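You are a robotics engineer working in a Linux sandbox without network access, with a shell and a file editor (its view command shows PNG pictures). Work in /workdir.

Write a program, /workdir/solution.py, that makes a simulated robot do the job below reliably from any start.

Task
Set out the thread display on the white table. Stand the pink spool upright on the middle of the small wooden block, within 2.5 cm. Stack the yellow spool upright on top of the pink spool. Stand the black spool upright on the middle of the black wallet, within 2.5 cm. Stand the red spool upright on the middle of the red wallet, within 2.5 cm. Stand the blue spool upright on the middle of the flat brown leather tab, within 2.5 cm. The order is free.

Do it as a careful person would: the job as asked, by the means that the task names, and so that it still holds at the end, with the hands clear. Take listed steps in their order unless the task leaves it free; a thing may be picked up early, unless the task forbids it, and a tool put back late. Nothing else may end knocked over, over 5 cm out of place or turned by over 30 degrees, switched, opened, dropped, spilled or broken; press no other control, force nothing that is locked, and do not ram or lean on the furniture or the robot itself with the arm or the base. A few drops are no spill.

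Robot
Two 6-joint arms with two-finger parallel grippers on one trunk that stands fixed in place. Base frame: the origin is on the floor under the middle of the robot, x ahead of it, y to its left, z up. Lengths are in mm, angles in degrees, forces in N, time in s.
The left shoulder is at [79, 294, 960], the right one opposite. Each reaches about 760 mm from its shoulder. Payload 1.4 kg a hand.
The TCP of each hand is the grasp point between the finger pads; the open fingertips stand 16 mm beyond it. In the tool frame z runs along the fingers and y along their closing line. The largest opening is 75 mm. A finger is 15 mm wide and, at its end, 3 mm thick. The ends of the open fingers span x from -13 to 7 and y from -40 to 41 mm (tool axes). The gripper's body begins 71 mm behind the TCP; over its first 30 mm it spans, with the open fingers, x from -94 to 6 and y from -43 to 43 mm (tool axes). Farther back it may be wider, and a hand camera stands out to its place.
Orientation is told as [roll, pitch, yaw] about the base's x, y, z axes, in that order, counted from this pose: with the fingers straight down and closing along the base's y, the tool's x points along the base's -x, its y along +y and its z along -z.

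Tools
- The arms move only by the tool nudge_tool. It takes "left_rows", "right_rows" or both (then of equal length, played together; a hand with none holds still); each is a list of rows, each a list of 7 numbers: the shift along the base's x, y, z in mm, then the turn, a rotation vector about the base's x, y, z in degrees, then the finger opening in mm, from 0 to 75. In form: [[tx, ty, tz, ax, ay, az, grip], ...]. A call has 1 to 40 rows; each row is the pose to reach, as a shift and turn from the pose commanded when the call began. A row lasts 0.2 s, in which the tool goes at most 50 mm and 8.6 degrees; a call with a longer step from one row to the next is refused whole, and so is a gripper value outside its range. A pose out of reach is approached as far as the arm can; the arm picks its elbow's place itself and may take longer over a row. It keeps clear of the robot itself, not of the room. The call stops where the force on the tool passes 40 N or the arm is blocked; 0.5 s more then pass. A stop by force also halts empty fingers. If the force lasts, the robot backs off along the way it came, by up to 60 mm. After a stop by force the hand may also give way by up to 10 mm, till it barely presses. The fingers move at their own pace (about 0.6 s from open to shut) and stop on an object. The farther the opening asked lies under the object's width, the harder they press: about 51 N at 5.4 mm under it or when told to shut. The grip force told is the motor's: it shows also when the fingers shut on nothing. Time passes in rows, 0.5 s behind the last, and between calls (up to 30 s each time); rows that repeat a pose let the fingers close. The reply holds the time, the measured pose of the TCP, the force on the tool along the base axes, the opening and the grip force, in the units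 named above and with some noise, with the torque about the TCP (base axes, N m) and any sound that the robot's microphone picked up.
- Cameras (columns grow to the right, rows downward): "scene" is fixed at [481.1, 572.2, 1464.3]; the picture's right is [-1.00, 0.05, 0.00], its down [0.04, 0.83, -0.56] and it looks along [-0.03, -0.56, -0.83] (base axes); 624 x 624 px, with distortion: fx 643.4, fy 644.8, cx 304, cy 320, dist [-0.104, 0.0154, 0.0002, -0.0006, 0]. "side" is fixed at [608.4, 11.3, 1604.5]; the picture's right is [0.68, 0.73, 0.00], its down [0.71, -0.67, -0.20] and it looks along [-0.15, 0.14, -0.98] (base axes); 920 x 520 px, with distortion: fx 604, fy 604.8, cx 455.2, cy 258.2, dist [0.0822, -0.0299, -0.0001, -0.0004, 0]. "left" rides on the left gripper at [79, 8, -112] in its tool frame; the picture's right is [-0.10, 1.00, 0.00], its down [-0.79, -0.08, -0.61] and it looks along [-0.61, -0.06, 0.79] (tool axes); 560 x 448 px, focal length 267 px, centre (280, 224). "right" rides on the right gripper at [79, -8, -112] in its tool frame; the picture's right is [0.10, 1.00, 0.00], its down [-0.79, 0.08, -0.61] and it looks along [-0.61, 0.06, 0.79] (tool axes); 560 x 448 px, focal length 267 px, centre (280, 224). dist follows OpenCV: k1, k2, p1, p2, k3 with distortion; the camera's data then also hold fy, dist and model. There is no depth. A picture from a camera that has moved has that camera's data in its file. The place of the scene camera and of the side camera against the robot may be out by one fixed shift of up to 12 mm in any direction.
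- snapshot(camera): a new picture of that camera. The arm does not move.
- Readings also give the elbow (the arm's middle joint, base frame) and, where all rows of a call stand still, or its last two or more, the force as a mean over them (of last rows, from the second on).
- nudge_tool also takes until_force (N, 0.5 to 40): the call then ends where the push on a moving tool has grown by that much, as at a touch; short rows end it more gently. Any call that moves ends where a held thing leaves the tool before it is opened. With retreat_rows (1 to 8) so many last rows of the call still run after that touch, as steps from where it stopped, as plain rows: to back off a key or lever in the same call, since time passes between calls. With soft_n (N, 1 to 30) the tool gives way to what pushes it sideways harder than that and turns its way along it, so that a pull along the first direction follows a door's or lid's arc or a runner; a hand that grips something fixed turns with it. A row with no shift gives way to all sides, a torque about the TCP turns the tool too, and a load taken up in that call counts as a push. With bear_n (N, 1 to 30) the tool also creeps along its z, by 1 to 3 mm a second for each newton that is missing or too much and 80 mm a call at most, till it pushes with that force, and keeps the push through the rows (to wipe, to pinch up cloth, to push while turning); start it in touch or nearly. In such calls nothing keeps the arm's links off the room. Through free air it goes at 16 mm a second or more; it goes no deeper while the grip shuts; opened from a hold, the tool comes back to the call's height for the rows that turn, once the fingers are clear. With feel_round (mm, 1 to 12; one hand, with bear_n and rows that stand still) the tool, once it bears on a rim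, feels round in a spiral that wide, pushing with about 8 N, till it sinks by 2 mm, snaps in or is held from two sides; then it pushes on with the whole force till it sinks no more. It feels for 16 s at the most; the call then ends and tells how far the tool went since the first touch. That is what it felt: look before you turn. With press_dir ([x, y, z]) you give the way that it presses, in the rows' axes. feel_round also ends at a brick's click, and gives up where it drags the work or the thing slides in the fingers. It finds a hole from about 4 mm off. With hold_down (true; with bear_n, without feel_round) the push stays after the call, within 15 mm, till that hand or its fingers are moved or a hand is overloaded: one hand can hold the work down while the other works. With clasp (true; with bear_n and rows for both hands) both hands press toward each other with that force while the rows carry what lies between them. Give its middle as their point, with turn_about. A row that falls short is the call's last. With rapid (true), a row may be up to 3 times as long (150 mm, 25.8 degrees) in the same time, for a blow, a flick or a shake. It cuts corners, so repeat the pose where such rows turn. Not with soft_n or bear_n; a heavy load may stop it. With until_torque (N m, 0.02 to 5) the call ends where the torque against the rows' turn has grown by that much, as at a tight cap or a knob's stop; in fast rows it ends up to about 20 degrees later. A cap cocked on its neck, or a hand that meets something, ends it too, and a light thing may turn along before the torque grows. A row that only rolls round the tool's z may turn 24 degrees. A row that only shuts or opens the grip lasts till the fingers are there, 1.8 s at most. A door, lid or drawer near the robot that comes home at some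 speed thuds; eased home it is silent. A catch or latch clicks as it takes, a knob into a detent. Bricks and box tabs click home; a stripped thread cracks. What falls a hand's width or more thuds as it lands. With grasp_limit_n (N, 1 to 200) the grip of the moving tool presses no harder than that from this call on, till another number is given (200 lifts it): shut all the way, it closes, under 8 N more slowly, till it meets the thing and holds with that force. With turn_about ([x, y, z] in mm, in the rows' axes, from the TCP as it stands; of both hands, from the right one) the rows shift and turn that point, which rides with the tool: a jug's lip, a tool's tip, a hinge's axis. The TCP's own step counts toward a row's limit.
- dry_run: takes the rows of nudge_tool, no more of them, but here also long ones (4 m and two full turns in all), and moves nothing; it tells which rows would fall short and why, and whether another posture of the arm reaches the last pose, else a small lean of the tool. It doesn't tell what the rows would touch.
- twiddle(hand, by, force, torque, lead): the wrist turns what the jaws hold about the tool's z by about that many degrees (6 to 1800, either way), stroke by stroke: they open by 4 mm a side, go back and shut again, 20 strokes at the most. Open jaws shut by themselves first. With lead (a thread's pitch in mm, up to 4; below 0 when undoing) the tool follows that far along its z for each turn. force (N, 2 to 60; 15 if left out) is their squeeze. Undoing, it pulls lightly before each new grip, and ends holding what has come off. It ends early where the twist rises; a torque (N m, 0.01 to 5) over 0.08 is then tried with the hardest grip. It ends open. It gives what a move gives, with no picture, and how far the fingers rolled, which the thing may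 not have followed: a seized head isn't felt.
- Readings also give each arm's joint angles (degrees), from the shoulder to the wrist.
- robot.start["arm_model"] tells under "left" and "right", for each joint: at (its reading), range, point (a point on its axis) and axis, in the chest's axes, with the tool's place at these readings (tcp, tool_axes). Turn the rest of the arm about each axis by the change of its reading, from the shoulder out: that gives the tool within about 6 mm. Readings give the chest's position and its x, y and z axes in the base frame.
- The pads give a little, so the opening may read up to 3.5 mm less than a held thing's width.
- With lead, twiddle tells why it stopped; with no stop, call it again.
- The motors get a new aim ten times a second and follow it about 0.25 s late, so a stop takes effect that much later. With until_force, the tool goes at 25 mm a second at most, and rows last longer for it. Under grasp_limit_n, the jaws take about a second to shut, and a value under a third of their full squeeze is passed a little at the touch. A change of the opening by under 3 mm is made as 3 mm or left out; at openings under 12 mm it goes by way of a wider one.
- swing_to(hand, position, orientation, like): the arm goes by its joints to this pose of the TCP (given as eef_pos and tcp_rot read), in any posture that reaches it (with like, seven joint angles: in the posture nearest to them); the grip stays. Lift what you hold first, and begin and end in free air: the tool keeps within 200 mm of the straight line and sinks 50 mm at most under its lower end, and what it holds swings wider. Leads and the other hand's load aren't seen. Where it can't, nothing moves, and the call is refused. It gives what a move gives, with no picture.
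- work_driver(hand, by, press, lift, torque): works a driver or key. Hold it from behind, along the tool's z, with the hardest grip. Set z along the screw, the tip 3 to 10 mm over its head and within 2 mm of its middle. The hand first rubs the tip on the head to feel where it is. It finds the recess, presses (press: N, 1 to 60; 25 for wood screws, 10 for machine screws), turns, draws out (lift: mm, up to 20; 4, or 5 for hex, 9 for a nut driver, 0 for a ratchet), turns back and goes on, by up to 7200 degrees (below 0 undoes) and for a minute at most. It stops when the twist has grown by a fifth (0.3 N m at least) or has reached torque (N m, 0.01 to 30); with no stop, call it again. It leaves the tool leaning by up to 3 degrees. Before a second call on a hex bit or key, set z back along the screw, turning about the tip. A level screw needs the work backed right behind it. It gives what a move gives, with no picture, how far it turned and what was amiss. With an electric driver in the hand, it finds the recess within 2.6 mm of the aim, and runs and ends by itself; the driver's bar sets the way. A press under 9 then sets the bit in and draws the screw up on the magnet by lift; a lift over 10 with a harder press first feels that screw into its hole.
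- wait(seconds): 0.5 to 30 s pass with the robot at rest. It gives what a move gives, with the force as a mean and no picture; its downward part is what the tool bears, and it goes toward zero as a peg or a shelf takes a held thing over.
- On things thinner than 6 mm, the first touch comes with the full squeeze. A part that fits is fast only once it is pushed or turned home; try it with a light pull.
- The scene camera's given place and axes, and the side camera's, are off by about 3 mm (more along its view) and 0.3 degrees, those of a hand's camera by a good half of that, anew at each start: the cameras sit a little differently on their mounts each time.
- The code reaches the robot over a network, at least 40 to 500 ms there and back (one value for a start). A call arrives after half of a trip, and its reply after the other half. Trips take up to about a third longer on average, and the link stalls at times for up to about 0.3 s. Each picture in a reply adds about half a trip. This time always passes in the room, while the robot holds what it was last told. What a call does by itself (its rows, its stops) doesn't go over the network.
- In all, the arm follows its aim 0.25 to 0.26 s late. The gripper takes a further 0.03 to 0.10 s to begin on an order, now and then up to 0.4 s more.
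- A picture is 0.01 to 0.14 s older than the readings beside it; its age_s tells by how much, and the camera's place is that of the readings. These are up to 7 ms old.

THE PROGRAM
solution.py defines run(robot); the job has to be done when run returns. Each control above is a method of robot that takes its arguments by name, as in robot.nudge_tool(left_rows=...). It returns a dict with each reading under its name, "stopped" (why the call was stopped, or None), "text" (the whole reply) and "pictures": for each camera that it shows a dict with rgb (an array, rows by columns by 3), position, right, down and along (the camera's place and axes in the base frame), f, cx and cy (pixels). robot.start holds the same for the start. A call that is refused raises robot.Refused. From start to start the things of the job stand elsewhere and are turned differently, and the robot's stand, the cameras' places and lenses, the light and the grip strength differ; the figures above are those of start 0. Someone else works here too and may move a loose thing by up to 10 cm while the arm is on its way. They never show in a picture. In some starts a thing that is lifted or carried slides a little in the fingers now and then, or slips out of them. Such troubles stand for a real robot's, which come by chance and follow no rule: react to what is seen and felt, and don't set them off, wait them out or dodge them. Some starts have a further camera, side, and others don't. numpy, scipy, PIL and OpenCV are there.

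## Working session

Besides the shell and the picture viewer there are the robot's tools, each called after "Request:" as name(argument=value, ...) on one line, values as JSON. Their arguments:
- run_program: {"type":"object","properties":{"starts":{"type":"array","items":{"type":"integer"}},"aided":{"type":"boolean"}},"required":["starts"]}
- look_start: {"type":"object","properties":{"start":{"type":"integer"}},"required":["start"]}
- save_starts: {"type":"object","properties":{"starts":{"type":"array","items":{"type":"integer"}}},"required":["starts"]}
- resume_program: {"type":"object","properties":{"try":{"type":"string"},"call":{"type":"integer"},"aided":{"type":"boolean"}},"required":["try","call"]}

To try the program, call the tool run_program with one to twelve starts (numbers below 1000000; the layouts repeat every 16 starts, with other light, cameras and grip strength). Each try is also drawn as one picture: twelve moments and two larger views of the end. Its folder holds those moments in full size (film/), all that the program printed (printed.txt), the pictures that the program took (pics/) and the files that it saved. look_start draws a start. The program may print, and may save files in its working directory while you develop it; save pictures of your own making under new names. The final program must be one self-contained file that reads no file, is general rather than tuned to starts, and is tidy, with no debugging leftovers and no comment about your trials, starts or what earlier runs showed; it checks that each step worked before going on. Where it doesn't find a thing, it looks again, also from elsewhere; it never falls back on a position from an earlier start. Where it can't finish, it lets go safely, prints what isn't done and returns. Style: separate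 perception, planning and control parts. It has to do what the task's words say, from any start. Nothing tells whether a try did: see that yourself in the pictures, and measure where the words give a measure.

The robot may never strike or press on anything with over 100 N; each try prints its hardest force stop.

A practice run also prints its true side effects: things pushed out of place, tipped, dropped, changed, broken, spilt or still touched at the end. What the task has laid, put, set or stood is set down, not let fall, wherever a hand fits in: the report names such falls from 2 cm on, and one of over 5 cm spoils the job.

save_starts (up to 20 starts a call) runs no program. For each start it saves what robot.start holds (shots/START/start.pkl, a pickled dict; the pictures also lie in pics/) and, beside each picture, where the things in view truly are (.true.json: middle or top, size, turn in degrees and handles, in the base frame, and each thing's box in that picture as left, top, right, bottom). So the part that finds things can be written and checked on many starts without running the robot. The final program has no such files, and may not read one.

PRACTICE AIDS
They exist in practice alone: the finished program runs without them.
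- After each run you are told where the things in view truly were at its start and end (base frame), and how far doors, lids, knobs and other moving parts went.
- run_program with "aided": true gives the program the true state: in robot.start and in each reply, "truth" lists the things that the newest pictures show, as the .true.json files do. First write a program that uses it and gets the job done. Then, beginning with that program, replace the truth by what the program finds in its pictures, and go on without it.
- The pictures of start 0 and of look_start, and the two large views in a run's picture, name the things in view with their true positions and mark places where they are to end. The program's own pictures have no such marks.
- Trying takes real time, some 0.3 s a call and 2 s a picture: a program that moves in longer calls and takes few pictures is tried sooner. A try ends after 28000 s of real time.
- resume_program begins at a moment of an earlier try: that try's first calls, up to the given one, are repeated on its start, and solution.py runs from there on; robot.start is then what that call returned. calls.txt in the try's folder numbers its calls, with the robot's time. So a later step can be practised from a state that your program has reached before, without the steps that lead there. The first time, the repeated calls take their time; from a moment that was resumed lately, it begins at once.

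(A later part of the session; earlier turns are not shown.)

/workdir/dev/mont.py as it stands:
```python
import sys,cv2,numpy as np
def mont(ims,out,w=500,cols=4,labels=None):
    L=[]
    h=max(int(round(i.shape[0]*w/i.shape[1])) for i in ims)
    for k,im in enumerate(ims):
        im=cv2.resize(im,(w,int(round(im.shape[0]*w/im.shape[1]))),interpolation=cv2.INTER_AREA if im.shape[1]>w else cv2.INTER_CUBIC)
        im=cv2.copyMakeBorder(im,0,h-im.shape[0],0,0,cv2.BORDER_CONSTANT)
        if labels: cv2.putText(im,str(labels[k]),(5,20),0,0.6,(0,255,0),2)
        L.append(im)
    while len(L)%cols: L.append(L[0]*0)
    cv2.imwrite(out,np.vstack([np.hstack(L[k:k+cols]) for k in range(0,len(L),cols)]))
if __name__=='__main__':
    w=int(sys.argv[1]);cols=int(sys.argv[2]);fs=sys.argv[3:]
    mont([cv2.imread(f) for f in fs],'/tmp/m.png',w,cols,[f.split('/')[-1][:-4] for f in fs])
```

Request:
run_program(starts=[1,0,2,13], aided=true)

```text
start 1: the program ran to its end; ended at 333 s after 271 calls; force stops 0; side effects: none; picture: runs/006_start1/film.png
truly, at the start (base frame, mm): thread spool middle [420.0, 194.0, 678.0], turned -50.0 degrees; wooden riser block middle [550.0, 270.0, 695.0], turned -142.0 degrees; thread spool middle [420.0, 60.0, 678.0], turned 180.0 degrees; thread spool middle [519.0, 90.0, 678.0], turned -122.0 degrees; leather wallet middle [670.0, 110.0, 662.0], turned 180.0 degrees; thread spool middle [534.0, -28.0, 678.0], turned -8.0 degrees; leather wallet middle [670.0, -20.0, 662.0], turned 180.0 degrees; thread spool middle [420.0, -20.0, 678.0], turned 180.0 degrees; leather cuff tab middle [407.0, -102.0, 651.0], turned 45.0 degrees; trainer middle [592.0, 515.0, 1023.0], turned -52.0 degrees; loafer middle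 [455.0, -310.0, 692.0], turned -48.0 degrees
truly, at the end (base frame, mm): thread spool middle [560.0, 269.0, 768.0], turned -37.0 degrees; wooden riser block middle [550.0, 270.0, 695.0], turned -142.0 degrees; thread spool middle [562.0, 268.0, 824.0], turned -151.0 degrees; thread spool middle [676.0, 111.0, 701.0], turned -86.0 degrees; leather wallet middle [670.0, 110.0, 662.0], turned 180.0 degrees; thread spool middle [678.0, -19.0, 701.0], turned -16.0 degrees; leather wallet middle [670.0, -20.0, 662.0], turned 180.0 degrees; thread spool middle [409.0, -106.0, 681.0], turned -179.0 degrees; leather cuff tab middle [407.0, -102.0, 651.0], turned 45.0 degrees; loafer middle [455.0, -310.0, 692.0], turned -48.0 degrees; slipper middle [615.0, -210.0, 690.0], turned -40.0 degrees; trainer middle [592.0, 515.0, 1023.0], turned -52.0 degrees
s:95/99 yels:95/93
   [237] right tcp [ 319.4 -243.8  251.9] woob:85/60 redw:95/85 blaw:96/69 leat:88/74 reds:81/25 blus:91/99
PICK cost 0.1 pitch 45 yaw -32 table 0.0 {'woob': [549.0, 273.0, 0.0], 'redw': [671.0, -20.0, -0.0], 'blaw': [671.0, 111.0, -0.0], 'leat': [406.0, -103.0, -0.0], 'reds': [680.0, -18.0, 24.0], 'blus': [408.0, -107.0, 4.0], 'blas': [521.0, 55.0, -0.0], 'pins': [559.0, 272.0, 91.0], 'yels': [562.0, 271.0, 147.0]}
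Taking the black spool with the left hand.
   [239] left tcp [519.   57.5 116.1] redw:91/88 blaw:93/99 leat:79/8 reds:89/58 blas:94/97
   [243] left tcp [520.2  55.9  86.9] redw:89/68 blaw:92/99 leat:76/7 reds:91/71 blas:96/99
      homed 4 calls, miss [-0.8  0.1  0.6] [ 0.3  0.  -0.1] elbow 103
   [246] left tcp [519.1  56.9  38.9] redw:82/24 blaw:93/99 leat:62/9 reds:94/69 blas:96/99
      homed 3 calls, miss [ 0.  -0.8  0.6] [-0.2 -0.   0.3] elbow 101
      load True [ 3.   0.4 -9.4] [ 0.1  4.  -0.1] width 27.6
   [250] left tcp [515.3  58.   43.6] redw:66/13 blaw:94/99 leat:73/13 reds:77/6
Standing the black spool on the black wallet.
      load True [-0.3 -0.1  1.8] [-0.1 -0.9  0.1] width 27.6
   [252] left tcp [677.7 109.4 102.8] redw:92/61 blaw:92/51 reds:92/62
      load True [-2.1 -0.3  2. ] [-0.1 -2.6  0.1] width 27.6
   [254] left tcp [676.3 111.1  64.7] redw:92/64 blaw:78/83 reds:93/79
      load True [-2.5 -0.2  4.8] [-0.1 -5.4  0. ] width 27.6
   [257] left tcp [671.4 109.2  65.7] redw:92/70 blaw:85/86 reds:94/76
      load True [ 0.6  0.1 -0.2] [-0.1  0.6  0.1] width 27.6
   [260] left tcp [671.3 114.3  66.8] redw:92/75 blaw:84/86 reds:93/69
      homed 8 calls, miss [-0.7 -2.   1.2] [-0.2 -0.6  0.6] elbow 38
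      load True [-0.3 -0.   0.1] [-0.  -0.4  0. ] width 27.6
   [262] left tcp [674.1 115.1  63.7] redw:92/69 blaw:81/86 reds:94/72
   [266] left tcp [670.2 116.4 104.5] redw:94/76 blaw:88/53 reds:91/50 blas:90/31
   [271] left tcp [323.7 236.6 255.2] woob:87/91 redw:90/84 blaw:90/59 leat:75/63 reds:76/14 blus:86/99 pins:96/99 yels:94/97 blas:82/8
   [271] right tcp [ 319.5 -243.8  252.2] woob:84/60 redw:95/85 blaw:95/59 leat:89/74 reds:83/23 blus:90/99 blas:91/28
All five spools stand in their places.
END {'woob': [549.0, 273.0, -0.0], 'redw': [671.0, -20.0, -0.0], 'blaw': [671.0, 111.0, -0.0], 'leat': [406.0, -103.0, -0.0], 'reds': [680.0, -18.0, 24.0], 'blus': [408.0, -107.0, 4.0], 'pins': [559.0, 272.0, 91.0], 'yels': [562.0, 271.0, 147.0], 'blas': [676.0, 114.0, 24.0]}
cpu 74.55639537799999 calls 272

start 0: the program ran to its end; ended at 572 s after 385 calls; force stops 0; side effects: none; picture: runs/006_start0/film.png
truly, at the start (base frame, mm): thread spool middle [470.0, 180.0, 678.0], turned 46.0 degrees; wooden riser block middle [600.0, 270.0, 695.0], turned -142.0 degrees; thread spool middle [463.0, 67.0, 678.0], turned -171.0 degrees; thread spool middle [574.0, 120.0, 678.0], turned -83.0 degrees; leather wallet middle [726.0, 112.0, 662.0], turned -85.0 degrees; thread spool middle [557.0, -13.0, 678.0], turned -39.0 degrees; leather wallet middle [720.0, -20.0, 662.0], turned 180.0 degrees; thread spool middle [470.0, -20.0, 678.0], turned 180.0 degrees; leather cuff tab middle [490.0, -100.0, 651.0], turned 180.0 degrees; loafer middle [505.0, -310.0, 692.0], turned -48.0 degrees; trainer middle [642.0, 515.0, 1023.0], turned -52.0 degrees
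truly, at the end (base frame, mm): thread spool middle [613.0, 269.0, 768.0], turned 67.0 degrees; wooden riser block middle [600.0, 270.0, 695.0], turned -142.0 degrees; thread spool middle [616.0, 267.0, 824.0], turned -148.0 degrees; thread spool middle [726.0, 112.0, 701.0], turned -85.0 degrees; leather wallet middle [726.0, 112.0, 662.0], turned -85.0 degrees; thread spool middle [691.0, -34.0, 701.0], turned -37.0 degrees; leather wallet middle [687.0, -35.0, 662.0], turned 179.0 degrees; thread spool middle [496.0, -98.0, 681.0], turned 165.0 degrees; leather cuff tab middle [490.0, -100.0, 651.0], turned 180.0 degrees; loafer middle [505.0, -310.0, 691.0], turned -48.0 degrees; slipper middle [665.0, -210.0, 690.0], turned -40.0 degrees; trainer middle [642.0, 515.0, 1023.0], turned -52.0 degrees
redw:55/39 blaw:87/89 leat:78/71 yels:92/99 blas:88/86 blus:92/52
      homed 4 calls, miss [ 0.4 -1.   1. ] [ 0.1  0.1 -1. ] elbow 109
      load True [-1.5  0.6  0.1] [-0.  -0.6  0. ] width 27.9
   [338] left tcp [460.9  66.5  42.7] woob:88/18 blaw:88/94 leat:76/75 blas:93/88 blus:90/99
Standing the yellow spool on the pink spool.
      load True [ 1.  -0.  -1.8] [ 0.  -0.9 -0. ] width 27.9
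   [340] left tcp [616.3 260.3 226.8] woob:91/24 redw:82/71 blaw:95/84 blas:70/8 pins:93/93
      load True [ 0.1  0.1 -0.8] [-0. -1.  0.] width 27.9
   [344] left tcp [616.7 264.6 191.2] woob:82/48 redw:80/63 blaw:95/81 blas:84/18 pins:95/99
      load True [ 0.   0.  -0.4] [ 0.1 -0.6 -0.1] width 27.9
   [350] left tcp [617.2 261.2 190.5] woob:83/48 redw:82/73 blaw:95/82 blas:81/15 pins:95/99
      load True [ 0.1  0.  -0.4] [-0.1 -0.4  0. ] width 27.9
   [356] left tcp [620.  264.1 190. ] woob:84/48 redw:81/68 blaw:95/82 blas:81/15 pins:95/99
      homed 16 calls, miss [-0.3 -1.2  0.2] [-0.   0.6 -0.5] elbow 70
      load True [ 0.   0.  -0.2] [-0.  -0.2  0. ] width 27.9
   [358] left tcp [622.5 261.4 190.3] woob:83/45 redw:81/70 blaw:95/82 blas:80/15 pins:95/99
   [362] left tcp [619.  261.5 233. ] woob:92/25 redw:84/86 blaw:95/83 pins:95/96 yels:92/99
   [367] left tcp [325.3 239.6 258.2] woob:88/88 redw:80/99 blaw:91/46 leat:67/71 blas:83/15 blus:81/99 pins:94/99 yels:93/66
   [367] right tcp [ 321.1 -241.3  250.3] woob:84/21 redw:87/99 blaw:96/86 leat:89/77 blas:85/35 blus:84/99
   [373] left tcp [396.1 153.2 296.2] woob:82/80 redw:87/30 blaw:92/84 leat:79/71 blus:89/99 pins:92/63
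   [373] right tcp [ 400.4 -151.4  298.2] woob:80/93 redw:92/85 blaw:90/39 leat:89/79 blus:84/99 pins:71/99 yels:96/99
   [379] left tcp [402.  325.3 301.3] woob:90/92 redw:82/99 blaw:89/41 pins:93/99 yels:92/99
   [379] right tcp [ 400.6 -326.9  300.1] woob:81/58 redw:83/63 blaw:92/82 leat:87/67 blus:78/99 pins:52/99 yels:93/99
   [385] left tcp [321.8 242.4 253.9] woob:88/86 redw:79/99 blaw:91/44 leat:66/69 blas:74/15 blus:82/99 pins:94/99 yels:92/50
   [385] right tcp [ 323.3 -241.4  251. ] woob:87/21 redw:86/99 blaw:94/85 leat:90/78 blas:87/32 blus:84/99
Not done: the red spool does not stand on the red wallet.
END {'woob': [607.0, 265.0, -0.0], 'redw': [691.0, -42.0, -0.0], 'blaw': [732.0, 104.0, -0.0], 'leat': [492.0, -106.0, -1.0], 'blas': [732.0, 104.0, 24.0], 'blus': [498.0, -104.0, 4.0], 'pins': [620.0, 264.0, 92.0], 'yels': [623.0, 262.0, 147.0]}
cpu 173.396524204 calls 386

start 2: the program ran to its end; ended at 113 s after 79 calls; force stops 0; side effects: red spool is still touched; picture: runs/006_start2/film.png
truly, at the start (base frame, mm): thread spool middle [428.0, 125.0, 678.0], turned 152.0 degrees; wooden riser block middle [550.0, 220.0, 695.0], turned -142.0 degrees; thread spool middle [412.0, 28.0, 678.0], turned 22.0 degrees; thread spool middle [566.0, 49.0, 678.0], turned -82.0 degrees; leather wallet middle [704.0, 54.0, 662.0], turned -28.0 degrees; thread spool middle [541.0, -84.0, 678.0], turned 65.0 degrees; leather wallet middle [670.0, -70.0, 662.0], turned 180.0 degrees; thread spool middle [424.0, -75.0, 678.0], turned 40.0 degrees; leather cuff tab middle [440.0, -150.0, 651.0], turned 180.0 degrees; trainer middle [592.0, 465.0, 1023.0], turned -52.0 degrees
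truly, at the end (base frame, mm): thread spool middle [428.0, 125.0, 678.0], turned 152.0 degrees; wooden riser block middle [550.0, 220.0, 695.0], turned -142.0 degrees; thread spool middle [412.0, 28.0, 678.0], turned 22.0 degrees; thread spool middle [566.0, 49.0, 678.0], turned -82.0 degrees; leather wallet middle [704.0, 54.0, 662.0], turned -28.0 degrees; thread spool middle [662.0, -77.0, 753.0], turned 61.0 degrees; leather wallet middle [680.0, -68.0, 662.0], turned -180.0 degrees; thread spool middle [424.0, -75.0, 678.0], turned 40.0 degrees; leather cuff tab middle [440.0, -150.0, 651.0], turned 180.0 degrees; slipper middle [615.0, -260.0, 690.0], turned -40.0 degrees; loafer middle [455.0, -360.0, 692.0], turned -48.0 degrees; trainer middle [592.0, 465.0, 1023.0], turned -52.0 degrees
 red wallet.
Setback: the right hand was stopped: row 1 steps farther than a row can; nothing moved.
      load True [-0.2 -0.  -0.5] [ 0.1 -1.4 -0.1] width 28.5
   [68] left tcp [317.3 240.  248.8] woob:88/86 redw:92/99 blaw:91/88 leat:81/50 blas:89/99 blus:93/99 yels:89/99
   [68] right tcp [683.2 -74.5 192.8] blaw:89/24
   [68] left tcp [317.4 239.8 248.8] woob:88/86 redw:92/99 blaw:91/88 leat:80/50 blas:90/99 blus:94/99 yels:89/99 pins:80/99
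   [68] right tcp [683.  -74.5 192.8] blaw:90/24
Standing the red spool on the red wallet.
Setback: the right hand was stopped: row 1 steps farther than a row can; nothing moved.
      load True [-0.2 -0.1 -0.5] [ 0.1 -1.4 -0.1] width 28.5
   [75] left tcp [317.4 239.9 248.8] woob:88/86 redw:91/99 blaw:90/88 leat:80/50 blas:88/99 blus:93/99 yels:89/99 pins:78/99
   [75] right tcp [682.7 -73.9 217.7] blaw:10/6
Standing the red spool on the red wallet.
      load True [-0.3  0.7  1.3] [-0.   1.3  0. ] width 28.5
   [77] right tcp [673.9 -71.9 117.3] redw:1/46 blaw:0/98
Setback: the red wallet is not where it was.
Traceback (most recent call last):
  File "solution.py", line 1192, in run
    self.deliver(*self.world.held)
    ~~~~~~~~~~~~^^^^^^^^^^^^^^^^^^
  File "solution.py", line 1292, in deliver
    self.look(side, place.base)
    ~~~~~~~~~^^^^^^^^^^^^^^^^^^
  File "solution.py", line 1232, in look
    raise Setback(f"the {watched} is not where it was")
<run_path>.Setback: the red wallet is not where it was

During handling of the above exception, another exception occurred:

Traceback (most recent call last):
  File "solution.py", line 1373, in run
    job = Job(rec); _trace(job); job.run()
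                                 ~~~~~~~^^
  File "solution.py", line 1195, in run
    self.back_off()
    ~~~~~~~~~~~~~^^
  File "solution.py", line 1319, in back_off
    self.hands[side].move([raised(self.world.tool(side), 25)], self.SLOW)
    ~~~~~~~~~~~~~~~~~~~~~^^^^^^^^^^^^^^^^^^^^^^^^^^^^^^^^^^^^^^^^^^^^^^^^
  File "solution.py", line 1126, in move
    self._play(joints[first:first + self.MOST_ROWS])
    ~~~~~~~~~~^^^^^^^^^^^^^^^^^^^^^^^^^^^^^^^^^^^^^^
  File "solution.py", line 1156, in _play
    self._send(displacement(poses[0], poses[1:]))
    ~~~~~~~~~~^^^^^^^^^^^^^^^^^^^^^^^^^^^^^^^^^^^
  File "solution.py", line 1168, in _send
    raise Setback(f"the {self.side} hand was stopped: {trouble}")
<run_path>.Setback: the right hand was stopped: row 1 steps farther than a row can; nothing moved

cpu 49.676445623 calls 80

start 13: the program ran to its end; ended at 299 s after 242 calls; force stops 0; side effects: none; picture: runs/006_start13/film.png
truly, at the start (base frame, mm): thread spool middle [476.0, 86.0, 678.0], turned 81.0 degrees; wooden riser block middle [600.0, 170.0, 695.0], turned -142.0 degrees; thread spool middle [473.0, -35.0, 678.0], turned 0.0 degrees; thread spool middle [611.0, 2.0, 678.0], turned 109.0 degrees; leather wallet middle [720.0, 10.0, 662.0], turned 180.0 degrees; thread spool middle [612.0, -116.0, 678.0], turned -32.0 degrees; leather wallet middle [720.0, -120.0, 662.0], turned 180.0 degrees; thread spool middle [474.0, -105.0, 678.0], turned 84.0 degrees; leather cuff tab middle [490.0, -200.0, 651.0], turned 180.0 degrees; loafer middle [505.0, -410.0, 692.0], turned -48.0 degrees; trainer middle [642.0, 415.0, 1023.0], turned -52.0 degrees; slipper middle [665.0, -310.0, 690.0], turned -40.0 degrees; pair of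 denim shorts middle [450.0, 650.0, 631.0], its own corners [[560.0, 743.0, 652.0], [408.0, 749.0, 552.0], [405.0, 552.0, 553.0], [563.0, 551.0, 651.0]], 61% lying open
truly, at the end (base frame, mm): thread spool middle [607.0, 169.0, 768.0], turned 102.0 degrees; wooden riser block middle [600.0, 170.0, 695.0], turned -142.0 degrees; thread spool middle [611.0, 169.0, 824.0], turned 26.0 degrees; thread spool middle [711.0, 5.0, 701.0], turned 103.0 degrees; leather wallet middle [720.0, 10.0, 662.0], turned 180.0 degrees; thread spool middle [752.0, -194.0, 701.0], turned -34.0 degrees; leather wallet middle [761.0, -195.0, 662.0], turned 175.0 degrees; thread spool middle [498.0, -199.0, 681.0], turned 46.0 degrees; leather cuff tab middle [490.0, -200.0, 651.0], turned 180.0 degrees; loafer middle [505.0, -410.0, 692.0], turned -48.0 degrees; trainer middle [642.0, 415.0, 1023.0], turned -52.0 degrees; slipper middle [665.0, -310.0, 690.0], turned -40.0 degrees
95/99 reds:88/28 blas:90/65 blus:95/80
      homed 2 calls, miss [ 1.2 -0.1  1.3] [-0.3 -0.2 -0. ] elbow 92
   [208] left tcp [471.9 -33.3  36.6] redw:88/34 blaw:93/91 leat:85/50 yels:93/99 reds:89/36 blas:79/87
      homed 6 calls, miss [-0.3  0.7  1.6] [ 0.4 -0.   0.2] elbow 91
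      load True [ 1.1 -0.3 -1.1] [-0.  -0.7  0. ] width 28.1
   [212] left tcp [471.8 -33.2  46.2] redw:79/12 blaw:93/90 leat:85/76 blas:79/82 blus:93/88
Standing the yellow spool on the pink spool.
      load True [ 0.1 -0.1 -1.1] [ 0.2 -1.4 -0.1] width 28.1
   [214] left tcp [607.7 173.6 223.7] woob:92/29 redw:94/86 blaw:95/83 reds:92/34 blas:80/8 pins:96/90
      load True [-0.1 -0.  -0.5] [ 0.2 -0.9 -0.1] width 28.1
   [219] left tcp [608.3 171.8 189.6] woob:92/47 redw:94/86 blaw:94/78 reds:90/43 blas:78/19 pins:96/99
      load True [-0.  -0.  -0.3] [ 0.1 -0.4 -0.1] width 28.0
   [225] left tcp [607.7 170.4 188.6] woob:92/48 redw:94/86 blaw:95/79 reds:89/45 blas:80/17 pins:96/99
      load True [-0.  -0.  -0.1] [ 0.1 -0.2 -0. ] width 28.0
   [231] left tcp [609.5 171.  190.7] woob:93/46 redw:93/86 blaw:95/80 reds:89/44 blas:79/16 pins:96/99
      homed 17 calls, miss [-0.  -0.4  0. ] [-0.2  0.   0.2] elbow 69
      load True [-0.2  0.1 -0.1] [ 0.  -0.5 -0. ] width 28.0
   [233] left tcp [611.7 170.4 184.8] woob:91/47 redw:94/86 blaw:95/77 reds:89/49 blas:81/20 pins:96/99
   [237] left tcp [609.9 171.1 230.4] woob:92/30 redw:94/85 blaw:94/83 reds:84/34 pins:96/91 yels:94/99
   [242] left tcp [322.7 240.3 255.4] woob:89/77 redw:91/59 blaw:92/54 leat:82/71 reds:89/18 blas:75/7 blus:91/99 pins:43/8
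   [242] right tcp [ 317.7 -239.4  249.9] woob:84/8 redw:93/45 blaw:96/80 leat:92/81 blas:57/9 blus:94/99
   [242] left tcp [322.6 240.6 255.4] woob:89/77 redw:91/59 blaw:92/54 leat:81/71 reds:89/18 blas:75/7 blus:91/99
   [242] right tcp [ 317.7 -239.4  250.1] woob:84/8 redw:93/44 blaw:96/80 leat:92/81 blas:55/9 blus:94/99
   [242] left tcp [322.6 240.8 255.4] woob:89/77 redw:91/59 blaw:92/54 leat:81/71 reds:89/18 blas:75/7 blus:91/99 pins:53/5
   [242] right tcp [ 317.7 -239.5  250.3] woob:84/8 redw:93/44 blaw:96/80 leat:92/81 blas:55/9 blus:94/99
All five spools stand in their places.
END {'woob': [600.0, 172.0, -0.0], 'redw': [762.0, -194.0, -0.0], 'blaw': [721.0, 10.0, -0.0], 'leat': [490.0, -200.0, -1.0], 'reds': [754.0, -194.0, 24.0], 'blas': [712.0, 6.0, 24.0], 'blus': [498.0, -199.0, 4.0], 'pins': [606.0, 171.0, 90.0], 'yels': [610.0, 170.0, 148.0]}
cpu 68.848851375 calls 243
```

```bash
cd /workdir; cut -c1-200 runs/006_start2/printed.txt | sed -n 7,50p; echo ------; grep -v "tcp\|load\|homed" runs/006_start0/printed.txt | cut -c1-330;  echo ------; grep -v "tcp\|load\|homed" runs/006_start1/printed.txt | cut -c1-130; echo ------; grep -v "tcp\|load\|homed" runs/006_start13/printed.txt | cut -c1-130
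```

```text
   [8] right tcp [528.2 -95.  111. ] woob:70/37 redw:88/69 blaw:94/99 reds:95/99 blas:94/99
   [10] right tcp [539.9 -87.9  88.3] woob:71/35 redw:85/50 blaw:93/99 reds:96/94 blas:90/99
      homed 2 calls, miss [ 0.  -0.6  0.9] [-0.  -0.  -0.1] elbow 100
   [12] right tcp [538.6 -87.9  41.3] redw:84/32 blaw:88/62 reds:92/53 blas:93/99
      homed 2 calls, miss [ 1.  -0.4 -0.1] [ 0.   0.2 -0.2] elbow 98
      load True [-0.3 -1.6  0.3] [-0.   0.5  0.1] width 28.5
   [16] right tcp [533.9 -90.4  46. ] woob:73/22 redw:83/25 blaw:89/80 blas:91/70
Standing the red spool on the red wallet.
      load True [ 1.1 -0.4 -1.6] [-0.1 -0.6  0.1] width 28.5
   [18] right tcp [671.  -66.7 116.2] redw:89/44 blaw:91/99
      load True [-1.4  0.3  0.9] [ 0.  -1.9 -0. ] width 28.5
   [24] right tcp [670.9 -71.2  70.8] redw:88/89 blaw:90/96
      load True [-0.4  0.1  0.2] [-0.1 -1.   0.1] width 28.5
   [30] right tcp [673.7 -66.8  68.4] redw:91/89 blaw:91/95
      load True [-0.2  0.2  0.4] [-0.   0.3  0. ] width 28.5
   [36] right tcp [674.6 -64.2  62.8] redw:67/86 blaw:86/96
      load True [ 1.   0.1 -0.8] [-0.   0.6  0. ] width 28.5
   [42] right tcp [668.9 -67.6  59.8] redw:57/80 blaw:75/95
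Setback: the right hand does not get to its aim.
      load True [ 0.5  0.  -0.1] [-0.   1.4  0. ] width 28.5
   [47] left tcp [317.1 240.1 248.8] woob:90/86 redw:79/66 blaw:90/88 leat:81/49 blas:90/99 blus:94/99 pins:73/99 yels:89/99
   [47] right tcp [657.6 -74.3  62.3] redw:57/75 blaw:80/98
Standing the red spool on the red wallet.
      load True [-0.  -0.6 -0.6] [-0.  -1.3  0. ] width 28.5
   [49] right tcp [700.7 -65.4 128.1] redw:-17/28 blaw:1/50
Setback: the red wallet is not where it was.
      load True [0.  0.1 0.5] [-0.1  0.9  0.1] width 28.5
   [54] left tcp [317.  240.1 248.6] woob:90/86 redw:92/99 blaw:91/88 leat:80/50 blas:91/99 blus:94/99 pins:80/99 yels:89/99
   [54] right tcp [671.5 -76.3 152.3] redw:2/28 blaw:0/66
Standing the red spool on the red wallet.
Setback: the right hand was stopped: row 1 steps farther than a row can; nothing moved.
      load True [-0.1 -0.2 -0.9] [ 0.1 -1.7 -0.2] width 28.5
   [61] left tcp [316.9 240.  248.8] woob:89/86 redw:92/99 blaw:90/88 leat:82/49 blas:86/99 blus:95/99 pins:62/99 yels:88/99
   [61] right tcp [673.3 -78.5 156.7] redw:89/31 blaw:92/67
Standing the red spool on the red wallet.
Setback: the right hand was stopped: row 1 steps farther than a row can; nothing moved.
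      load True [-0.2 -0.  -0.5] [ 0.1 -1.4 -0.1] width 28.5
   [68] left tcp [317.3 240.  248.8] woob:88/86 redw:92/99 blaw:91/88 leat:81/50 blas:89/99 blus:93/99 yels:89/99
   [68] right tcp [683.2 -74.5 192.8] blaw:89/24
   [68] left tcp [317.4 239.8 248.8] woob:88/86 redw:92/99 blaw:91/88 leat:80/50 blas:90/99 blus:94/99 yels:89/99 pins:80/99
   [68] right tcp [683.  -74.5 192.8] blaw:90/24
Standing the red spool on the red wallet.
Setback: the right hand was stopped: row 1 steps farther than a row can; nothing moved.
      load True [-0.2 -0.1 -0.5] [ 0.1 -1.4 -0.1] width 28.5
------
PICK cost 4.3 pitch 57 yaw 9 table -0.7 {'woob': [604.0, 265.0, -0.0], 'redw': [724.0, -27.0, 0.0], 'blaw': [730.0, 106.0, 0.0], 'leat': [493.0, -106.0, -0.0], 'reds': [560.0, -19.0, 0.0], 'blas': [578.0, 114.0, 0.0], 'blus': [473.0, -26.0, 0.0], 'pins': [473.0, 175.0, -0.0], 'yels': [466.0, 61.0, -0.0]}
Taking the red spool with the right hand.
Setback: the red spool is not where it was.
PICK cost 3.2 pitch 60 yaw 9 table 1.0 {'woob': [604.0, 265.0, -0.0], 'redw': [723.0, -27.0, 0.0], 'blaw': [730.0, 106.0, 0.0], 'leat': [492.0, -106.0, -0.0], 'reds': [559.0, -19.0, 0.0], 'blas': [577.0, 115.0, 0.0], 'blus': [472.0, -26.0, 0.0], 'pins': [473.0, 175.0, -0.0], 'yels': [465.0, 62.0, 0.0]}
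Taking the red spool with the right hand.
Setback: the red spool is not where it was.
PICK cost 3.2 pitch 60 yaw 9 table 1.0 {'woob': [604.0, 265.0, -0.0], 'redw': [723.0, -26.0, 0.0], 'blaw': [730.0, 106.0, 0.0], 'leat': [492.0, -105.0, -0.0], 'reds': [559.0, -19.0, 0.0], 'blas': [577.0, 115.0, 0.0], 'blus': [472.0, -25.0, 0.0], 'pins': [473.0, 176.0, 0.0], 'yels': [465.0, 62.0, 0.0]}
Taking the red spool with the right hand.
Setback: the red spool is not where it was.
PICK cost 3.2 pitch 60 yaw 9 table 1.3 {'woob': [604.0, 265.0, -0.0], 'redw': [723.0, -27.0, -0.0], 'blaw': [730.0, 106.0, 0.0], 'leat': [492.0, -106.0, -0.0], 'reds': [559.0, -19.0, 0.0], 'blas': [577.0, 115.0, 0.0], 'blus': [472.0, -25.0, 0.0], 'pins': [473.0, 176.0, 0.0], 'yels': [465.0, 62.0, 0.0]}
Taking the red spool with the right hand.
Setback: the red spool does not show in the hand.
Standing the red spool on the red wallet.
Setback: the right hand was stopped: row 2 steps farther than a row can; nothing moved.
Standing the red spool on the red wallet.
Setback: the red wallet is not where it was.
Standing the red spool on the red wallet.
Setback: the right hand was stopped: row 1 steps farther than a row can; nothing moved.
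Standing the red spool on the red wallet.
PICK cost 1.5 pitch 60 yaw -8 table 0.3 {'woob': [603.0, 265.0, -0.0], 'redw': [689.0, -41.0, -0.0], 'blaw': [729.0, 106.0, 0.0], 'leat': [490.0, -105.0, -0.0], 'blas': [576.0, 115.0, 0.0], 'blus': [471.0, -25.0, 0.0], 'pins': [472.0, 176.0, 0.0], 'yels': [464.0, 63.0, 0.0]}
Taking the black spool with the left hand.
Standing the black spool on the black wallet.
PICK cost 0.1 pitch 45 yaw 38 table 1.2 {'woob': [605.0, 265.0, -0.0], 'redw': [690.0, -41.0, -0.0], 'blaw': [730.0, 105.0, -0.0], 'leat': [491.0, -105.0, -0.0], 'blus': [471.0, -25.0, 0.0], 'pins': [474.0, 176.0, 0.0], 'yels': [465.0, 63.0, 0.0], 'blas': [730.0, 105.0, 25.0]}
Taking the blue spool with the right hand.
Setback: the blue spool is not where it was.
PICK cost 0.1 pitch 38 yaw 28 table 1.0 {'woob': [605.0, 265.0, -0.0], 'redw': [690.0, -42.0, -0.0], 'blaw': [730.0, 105.0, -0.0], 'leat': [491.0, -106.0, -1.0], 'blus': [539.0, 2.0, 0.0], 'pins': [474.0, 176.0, 0.0], 'yels': [465.0, 62.0, 0.0], 'blas': [731.0, 105.0, 25.0], 'reds': [694.0, -43.0, 23.0]}
Taking the blue spool with the right hand.
Standing the blue spool on the leather tab.
PICK cost 0.1 pitch 38 yaw -21 table 0.5 {'woob': [605.0, 265.0, -0.0], 'redw': [690.0, -42.0, -0.0], 'blaw': [730.0, 105.0, -0.0], 'leat': [491.0, -106.0, -1.0], 'pins': [474.0, 175.0, 0.0], 'yels': [465.0, 62.0, 0.0], 'blas': [731.0, 105.0, 24.0], 'blus': [498.0, -104.0, 4.0]}
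Taking the pink spool with the left hand.
Standing the pink spool on the wooden block.
PICK cost 0.0 pitch 38 yaw -34 table 1.2 {'woob': [606.0, 265.0, -0.0], 'redw': [690.0, -42.0, -0.0], 'blaw': [731.0, 105.0, -0.0], 'leat': [491.0, -106.0, -1.0], 'yels': [466.0, 62.0, 0.0], 'blas': [732.0, 105.0, 24.0], 'blus': [498.0, -104.0, 4.0], 'pins': [619.0, 264.0, 92.0]}
Taking the yellow spool with the left hand.
Standing the yellow spool on the pink spool.
Not done: the red spool does not stand on the red wallet.
END {'woob': [607.0, 265.0, -0.0], 'redw': [691.0, -42.0, -0.0], 'blaw': [732.0, 104.0, -0.0], 'leat': [492.0, -106.0, -1.0], 'blas': [732.0, 104.0, 24.0], 'blus': [498.0, -104.0, 4.0], 'pins': [620.0, 264.0, 92.0], 'yels': [623.0, 262.0, 147.0]}
cpu 173.396524204 calls 386
------
PICK cost 0.4 pitch 54 yaw 18 table -1.8 {'woob': [549.0, 274.0, -0.0], 'redw': [670.0, -19.0, 0.0], 'blaw': [671.0, 112.0, -0.0],
Taking the red spool with the right hand.
Standing the red spool on the red wallet.
Setback: the right hand was stopped: row 5 steps farther than a row can; nothing moved.
Standing the red spool on the red wallet.
PICK cost 0.1 pitch 45 yaw -20 table 0.7 {'woob': [550.0, 274.0, 0.0], 'redw': [671.0, -18.0, 0.0], 'blaw': [671.0, 112.0, -0.0], 
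Taking the black spool with the left hand.
Setback: the black spool is not where it was.
PICK cost 0.1 pitch 30 yaw -54 table 0.8 {'woob': [550.0, 274.0, 0.0], 'redw': [671.0, -18.0, -0.0], 'blaw': [671.0, 112.0, -0.0],
Taking the blue spool with the left hand.
Standing the blue spool on the leather tab.
PICK cost 0.1 pitch 38 yaw -20 table -0.2 {'woob': [551.0, 273.0, 0.0], 'redw': [671.0, -19.0, -0.0], 'blaw': [672.0, 112.0, -0.0]
Taking the pink spool with the left hand.
Standing the pink spool on the wooden block.
PICK cost 0.0 pitch 38 yaw -38 table -0.3 {'woob': [550.0, 273.0, 0.0], 'redw': [671.0, -19.0, -0.0], 'blaw': [671.0, 111.0, -0.0]
Taking the yellow spool with the left hand.
Standing the yellow spool on the pink spool.
PICK cost 1.9 pitch 14 yaw -51 table -0.1 {'woob': [549.0, 273.0, 0.0], 'redw': [670.0, -19.0, -0.0], 'blaw': [670.0, 112.0, -0.0]
Taking the black spool with the left hand.
Setback: the black spool does not show in the hand.
Standing the black spool on the table.
PICK cost 0.1 pitch 45 yaw -32 table 0.0 {'woob': [549.0, 273.0, 0.0], 'redw': [671.0, -20.0, -0.0], 'blaw': [671.0, 111.0, -0.0],
Taking the black spool with the left hand.
Standing the black spool on the black wallet.
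All five spools stand in their places.
END {'woob': [549.0, 273.0, -0.0], 'redw': [671.0, -20.0, -0.0], 'blaw': [671.0, 111.0, -0.0], 'leat': [406.0, -103.0, -0.0], 'red
cpu 74.55639537799999 calls 272
------
PICK cost 0.4 pitch 54 yaw 15 table -1.2 {'woob': [598.0, 171.0, -0.0], 'redw': [719.0, -120.0, -0.0], 'blaw': [719.0, 10.0, 0.0],
Taking the red spool with the right hand.
Standing the red spool on the red wallet.
Setback: the red wallet is not where it was.
Standing the red spool on the red wallet.
Setback: the right hand was stopped: row 1 steps farther than a row can; nothing moved.
Standing the red spool on the red wallet.
PICK cost 5.1 pitch 60 yaw -8 table 2.2 {'woob': [599.0, 171.0, 0.0], 'redw': [762.0, -195.0, -0.0], 'blaw': [720.0, 10.0, -0.0], 
Taking the black spool with the left hand.
Setback: the black spool is not where it was.
PICK cost 5.1 pitch 60 yaw 57 table 1.9 {'woob': [600.0, 171.0, 0.0], 'redw': [761.0, -195.0, 0.0], 'blaw': [720.0, 10.0, -0.0], '
Taking the black spool with the right hand.
Standing the black spool on the black wallet.
PICK cost 0.3 pitch 30 yaw 45 table 1.2 {'woob': [600.0, 172.0, 0.0], 'redw': [761.0, -194.0, 0.0], 'blaw': [720.0, 10.0, -0.0], '
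Taking the blue spool with the right hand.
Standing the blue spool on the leather tab.
PICK cost 0.1 pitch 38 yaw -31 table 0.3 {'woob': [600.0, 171.0, 0.0], 'redw': [762.0, -194.0, -0.0], 'blaw': [721.0, 10.0, -0.0],
Taking the pink spool with the left hand.
Standing the pink spool on the wooden block.
PICK cost 0.0 pitch 38 yaw -43 table 0.4 {'woob': [600.0, 172.0, 0.0], 'redw': [762.0, -194.0, -0.0], 'blaw': [721.0, 10.0, -0.0],
Taking the yellow spool with the left hand.
Standing the yellow spool on the pink spool.
All five spools stand in their places.
END {'woob': [600.0, 172.0, -0.0], 'redw': [762.0, -194.0, -0.0], 'blaw': [721.0, 10.0, -0.0], 'leat': [490.0, -200.0, -1.0], 'red
cpu 68.848851375 calls 243
```

```bash
cd /workdir/dev; python3 replay.py 006_start13 $(grep -A12 "Standing the pink" ../runs/006_start13/printed.txt | grep -o "^   \[[0-9]*\]" | tr -d '[] ' | head -4) > /dev/null
```

```text
Traceback (most recent call last):
  File "/workdir/dev/replay.py", line 6, in <module>
    log=pickle.load(open(run_dir+'/log.pkl','rb'))
                    ~~~~^^^^^^^^^^^^^^^^^^^^^^^^^
FileNotFoundError: [Errno 2] No such file or directory: '/workdir/runs/006_start13/log.pkl'
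```

View /tmp/m.png

```text
The path /tmp/m.png does not exist. Please provide a valid path.
```

```bash
cd /workdir; ls -la runs/006_start*/ | head -50; tail -3 runs/006_start13/printed.txt | cut -c1-200; tail -12 solution.py
```

```text
runs/006_start0/:
total 1360
drwxr-xr-x  4 agent agent    4096 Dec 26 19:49 .
drwxr-xr-x 13 agent agent    4096 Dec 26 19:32 ..
-rw-r--r--  1 agent agent    8282 Jan  1  1970 calls.txt
drwxr-xr-x  2 agent agent    4096 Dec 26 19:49 film
-rw-r--r--  1 agent agent 1251800 Jan  1  1970 film.png
drwxr-xr-x  2 agent agent   20480 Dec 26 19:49 pics
-rw-r--r--  1 agent agent   21408 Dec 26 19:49 printed.txt
-rw-r--r--  1 agent agent   67848 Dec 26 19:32 solution.py

runs/006_start1/:
total 1336
drwxr-xr-x  4 agent agent    4096 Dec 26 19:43 .
drwxr-xr-x 13 agent agent    4096 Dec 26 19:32 ..
-rw-r--r--  1 agent agent    5817 Jan  1  1970 calls.txt
drwxr-xr-x  2 agent agent    4096 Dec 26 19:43 film
-rw-r--r--  1 agent agent 1247154 Jan  1  1970 film.png
drwxr-xr-x  2 agent agent   12288 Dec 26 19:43 pics
-rw-r--r--  1 agent agent   15936 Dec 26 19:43 printed.txt
-rw-r--r--  1 agent agent   67848 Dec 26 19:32 solution.py

runs/006_start13/:
total 1384
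drwxr-xr-x  4 agent agent    4096 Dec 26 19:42 .
drwxr-xr-x 13 agent agent    4096 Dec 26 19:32 ..
-rw-r--r--  1 agent agent    5166 Jan  1  1970 calls.txt
drwxr-xr-x  2 agent agent    4096 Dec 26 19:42 film
-rw-r--r--  1 agent agent 1298424 Jan  1  1970 film.png
drwxr-xr-x  2 agent agent   12288 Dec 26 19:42 pics
-rw-r--r--  1 agent agent   14694 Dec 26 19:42 printed.txt
-rw-r--r--  1 agent agent   67848 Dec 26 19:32 solution.py

runs/006_start2/:
total 1300
drwxr-xr-x  4 agent agent    4096 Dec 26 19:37 .
drwxr-xr-x 13 agent agent    4096 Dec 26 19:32 ..
-rw-r--r--  1 agent agent    1481 Jan  1  1970 calls.txt
drwxr-xr-x  2 agent agent    4096 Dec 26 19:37 film
-rw-r--r--  1 agent agent 1229413 Jan  1  1970 film.png
drwxr-xr-x  2 agent agent    4096 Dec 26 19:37 pics
-rw-r--r--  1 agent agent    5714 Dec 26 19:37 printed.txt
-rw-r--r--  1 agent agent   67848 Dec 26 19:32 solution.py
All five spools stand in their places.
END {'woob': [600.0, 172.0, -0.0], 'redw': [762.0, -194.0, -0.0], 'blaw': [721.0, 10.0, -0.0], 'leat': [490.0, -200.0, -1.0], 'reds': [754.0, -194.0, 24.0], 'blas': [712.0, 6.0, 24.0], 'blus': [498.0,
cpu 68.848851375 calls 243
        print('      homed', len(log) - n, 'calls, miss', d[:3], np.degrees(d[3:]), 'elbow %.0f' % np.degrees(w.joints[side][2]))
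    job.home_in = h
def run(robot):
    rec = _Rec(robot); t = _tm.process_time()
    try:
        job = Job(rec); _trace(job); job.run()
        print('END', {k[:3] + k.split()[1][0]: v[:3, 3].round().tolist() for k, v in job.world.poses().items()})
    except Exception:
        print(_tb.format_exc())
    print('cpu', _tm.process_time() - t, 'calls', len(rec.log))
    strip = lambda r: {**r, 'pictures': {c: {k: v for k, v in p.items() if k != 'rgb'} for c, p in r.get('pictures', {}).items()}} if isinstance(r, dict) else str(r)
    if not getattr(robot, 'replay', 0): _pk.dump([(k, a, strip(r)) for k, a, r in rec.log], open('log.pkl', 'wb'))
```

```bash
cd /workdir/dev; sed -i "s/if not getattr(robot, 'replay', 0):/if type(robot).__name__ != 'Fake':/" dbg_tail.py
cat > pic.py <<'EOF'
"""pic.py RUN call... : montage of raw pictures by call number"""
import sys,glob,cv2,os
from mont import mont
d='/workdir/runs/'+sys.argv[1]
fs=[f for f in sorted(glob.glob(d+'/pics/*.png'),key=lambda f:int(f.split('/')[-1].split('_')[0])) if '/000_' not in f]
calls=[int(l.split()[0]) for l in open(d+'/calls.txt') if 'snapshot' in l]
M=dict(zip(calls,fs));ks=[int(a) for a in sys.argv[2:]]
mont([cv2.imread(M[k]) for k in ks],'/tmp/m.png',int(os.environ.get('W',640)),int(os.environ.get('C',3)),ks)
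EOF
cut -c1-150 ../runs/006_start0/printed.txt | sed -n 7,16p; grep -B8 -A6 "does not show" ../runs/006_start1/printed.txt | cut -c1-250;  grep -A5 "Standing the pink" ../runs/006_start13/printed.txt | cut -c1-150
```

```text
PICK cost 4.3 pitch 57 yaw 9 table -0.7 {'woob': [604.0, 265.0, -0.0], 'redw': [724.0, -27.0, 0.0], 'blaw': [730.0, 106.0, 0.0], 'leat': [493.0, -106.
Taking the red spool with the right hand.
   [8] right tcp [560.8 -17.9 118. ] woob:67/43 redw:90/86 blaw:92/99 reds:91/63 blas:91/99
   [10] right tcp [557.9 -19.   90.6] woob:77/45 redw:88/66 blaw:90/95 reds:94/59 blas:93/99
      homed 2 calls, miss [-0.1  0.3  0.7] [ 0.  -0.3  0. ] elbow 97
   [14] right tcp [559.4 -18.9  42.1] woob:70/45 redw:85/56 reds:47/19 blas:95/99 blus:96/73
Setback: the red spool is not where it was.
   [19] left tcp [317.8 240.6 252.3] woob:90/86 redw:88/99 blaw:90/73 leat:70/66 reds:73/99 blas:78/99 blus:87/62 pins:94/99 yels:80/99
   [19] right tcp [ 322.1 -240.3  248.3] woob:82/24 redw:92/99 blaw:94/98 leat:90/99 reds:84/99 blus:85/96 pins:96/99 yels:90/99
PICK cost 3.2 pitch 60 yaw 9 table 1.0 {'woob': [604.0, 265.0, -0.0], 'redw': [723.0, -27.0, 0.0], 'blaw': [730.0, 106.0, 0.0], 'leat': [492.0, -106.0
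   [178] left tcp [565.  159.1  86.2] redw:93/81 blaw:73/60 leat:77/43 reds:89/36 blus:95/75
      homed 2 calls, miss [-0.5  0.6 -0.3] [-0.   0.1  0.1] elbow 47
   [184] left tcp [566.9 159.8  36.5] redw:95/60 blaw:80/17 leat:67/26
   [190] left tcp [564.1 160.6  35.8] redw:95/54 blaw:77/15 leat:74/26 blus:75/6
   [196] left tcp [561.7 160.   35.6] redw:94/53 blaw:75/13 leat:73/27 blus:84/12
   [202] left tcp [567.6 157.4  39.1] redw:94/70 blaw:81/21 leat:72/26
      homed 24 calls, miss [-3.1  2.4 -1.2] [0.5 0.6 0.3] elbow 46
      load False [0. 0. 0.] [-0.  0. -0.] width 27.4
Setback: the black spool does not show in the hand.
      load False [0. 0. 0.] [-0.  0. -0.] width 27.4
   [211] left tcp [562.4 158.1  70.7] redw:92/43 blaw:57/50 leat:81/42 reds:56/6 blus:95/70
   [211] right tcp [ 319.3 -243.5  251.5] woob:84/60 redw:95/85 blaw:96/70 leat:88/74 reds:85/18 blus:89/99
Standing the black spool on the table.
      load True [ 4.2  0.  -0.5] [ 0.1 -1.  -0. ] width 27.4
   [213] left tcp [529.   52.9  87.1] redw:87/11 blaw:92/99 leat:89/21 reds:82/18
Standing the pink spool on the wooden block.
      load True [ 0.2  0.  -1.8] [ 0.1 -2.1 -0.1] width 27.7
   [178] left tcp [597.4 170.9 167.7] woob:82/62 redw:93/87 blaw:92/59 reds:93/52 blas:88/29
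      load True [-1.8  0.3  0.5] [-0.  -2.3  0. ] width 27.7
   [184] left tcp [599.3 173.4 131. ] woob:79/70 redw:93/88 blaw:80/30 reds:95/61 blas:86/47
      load True [ 0.4 -0.1 -1.9] [ 0.1 -1.8 -0.1] width 27.7
```

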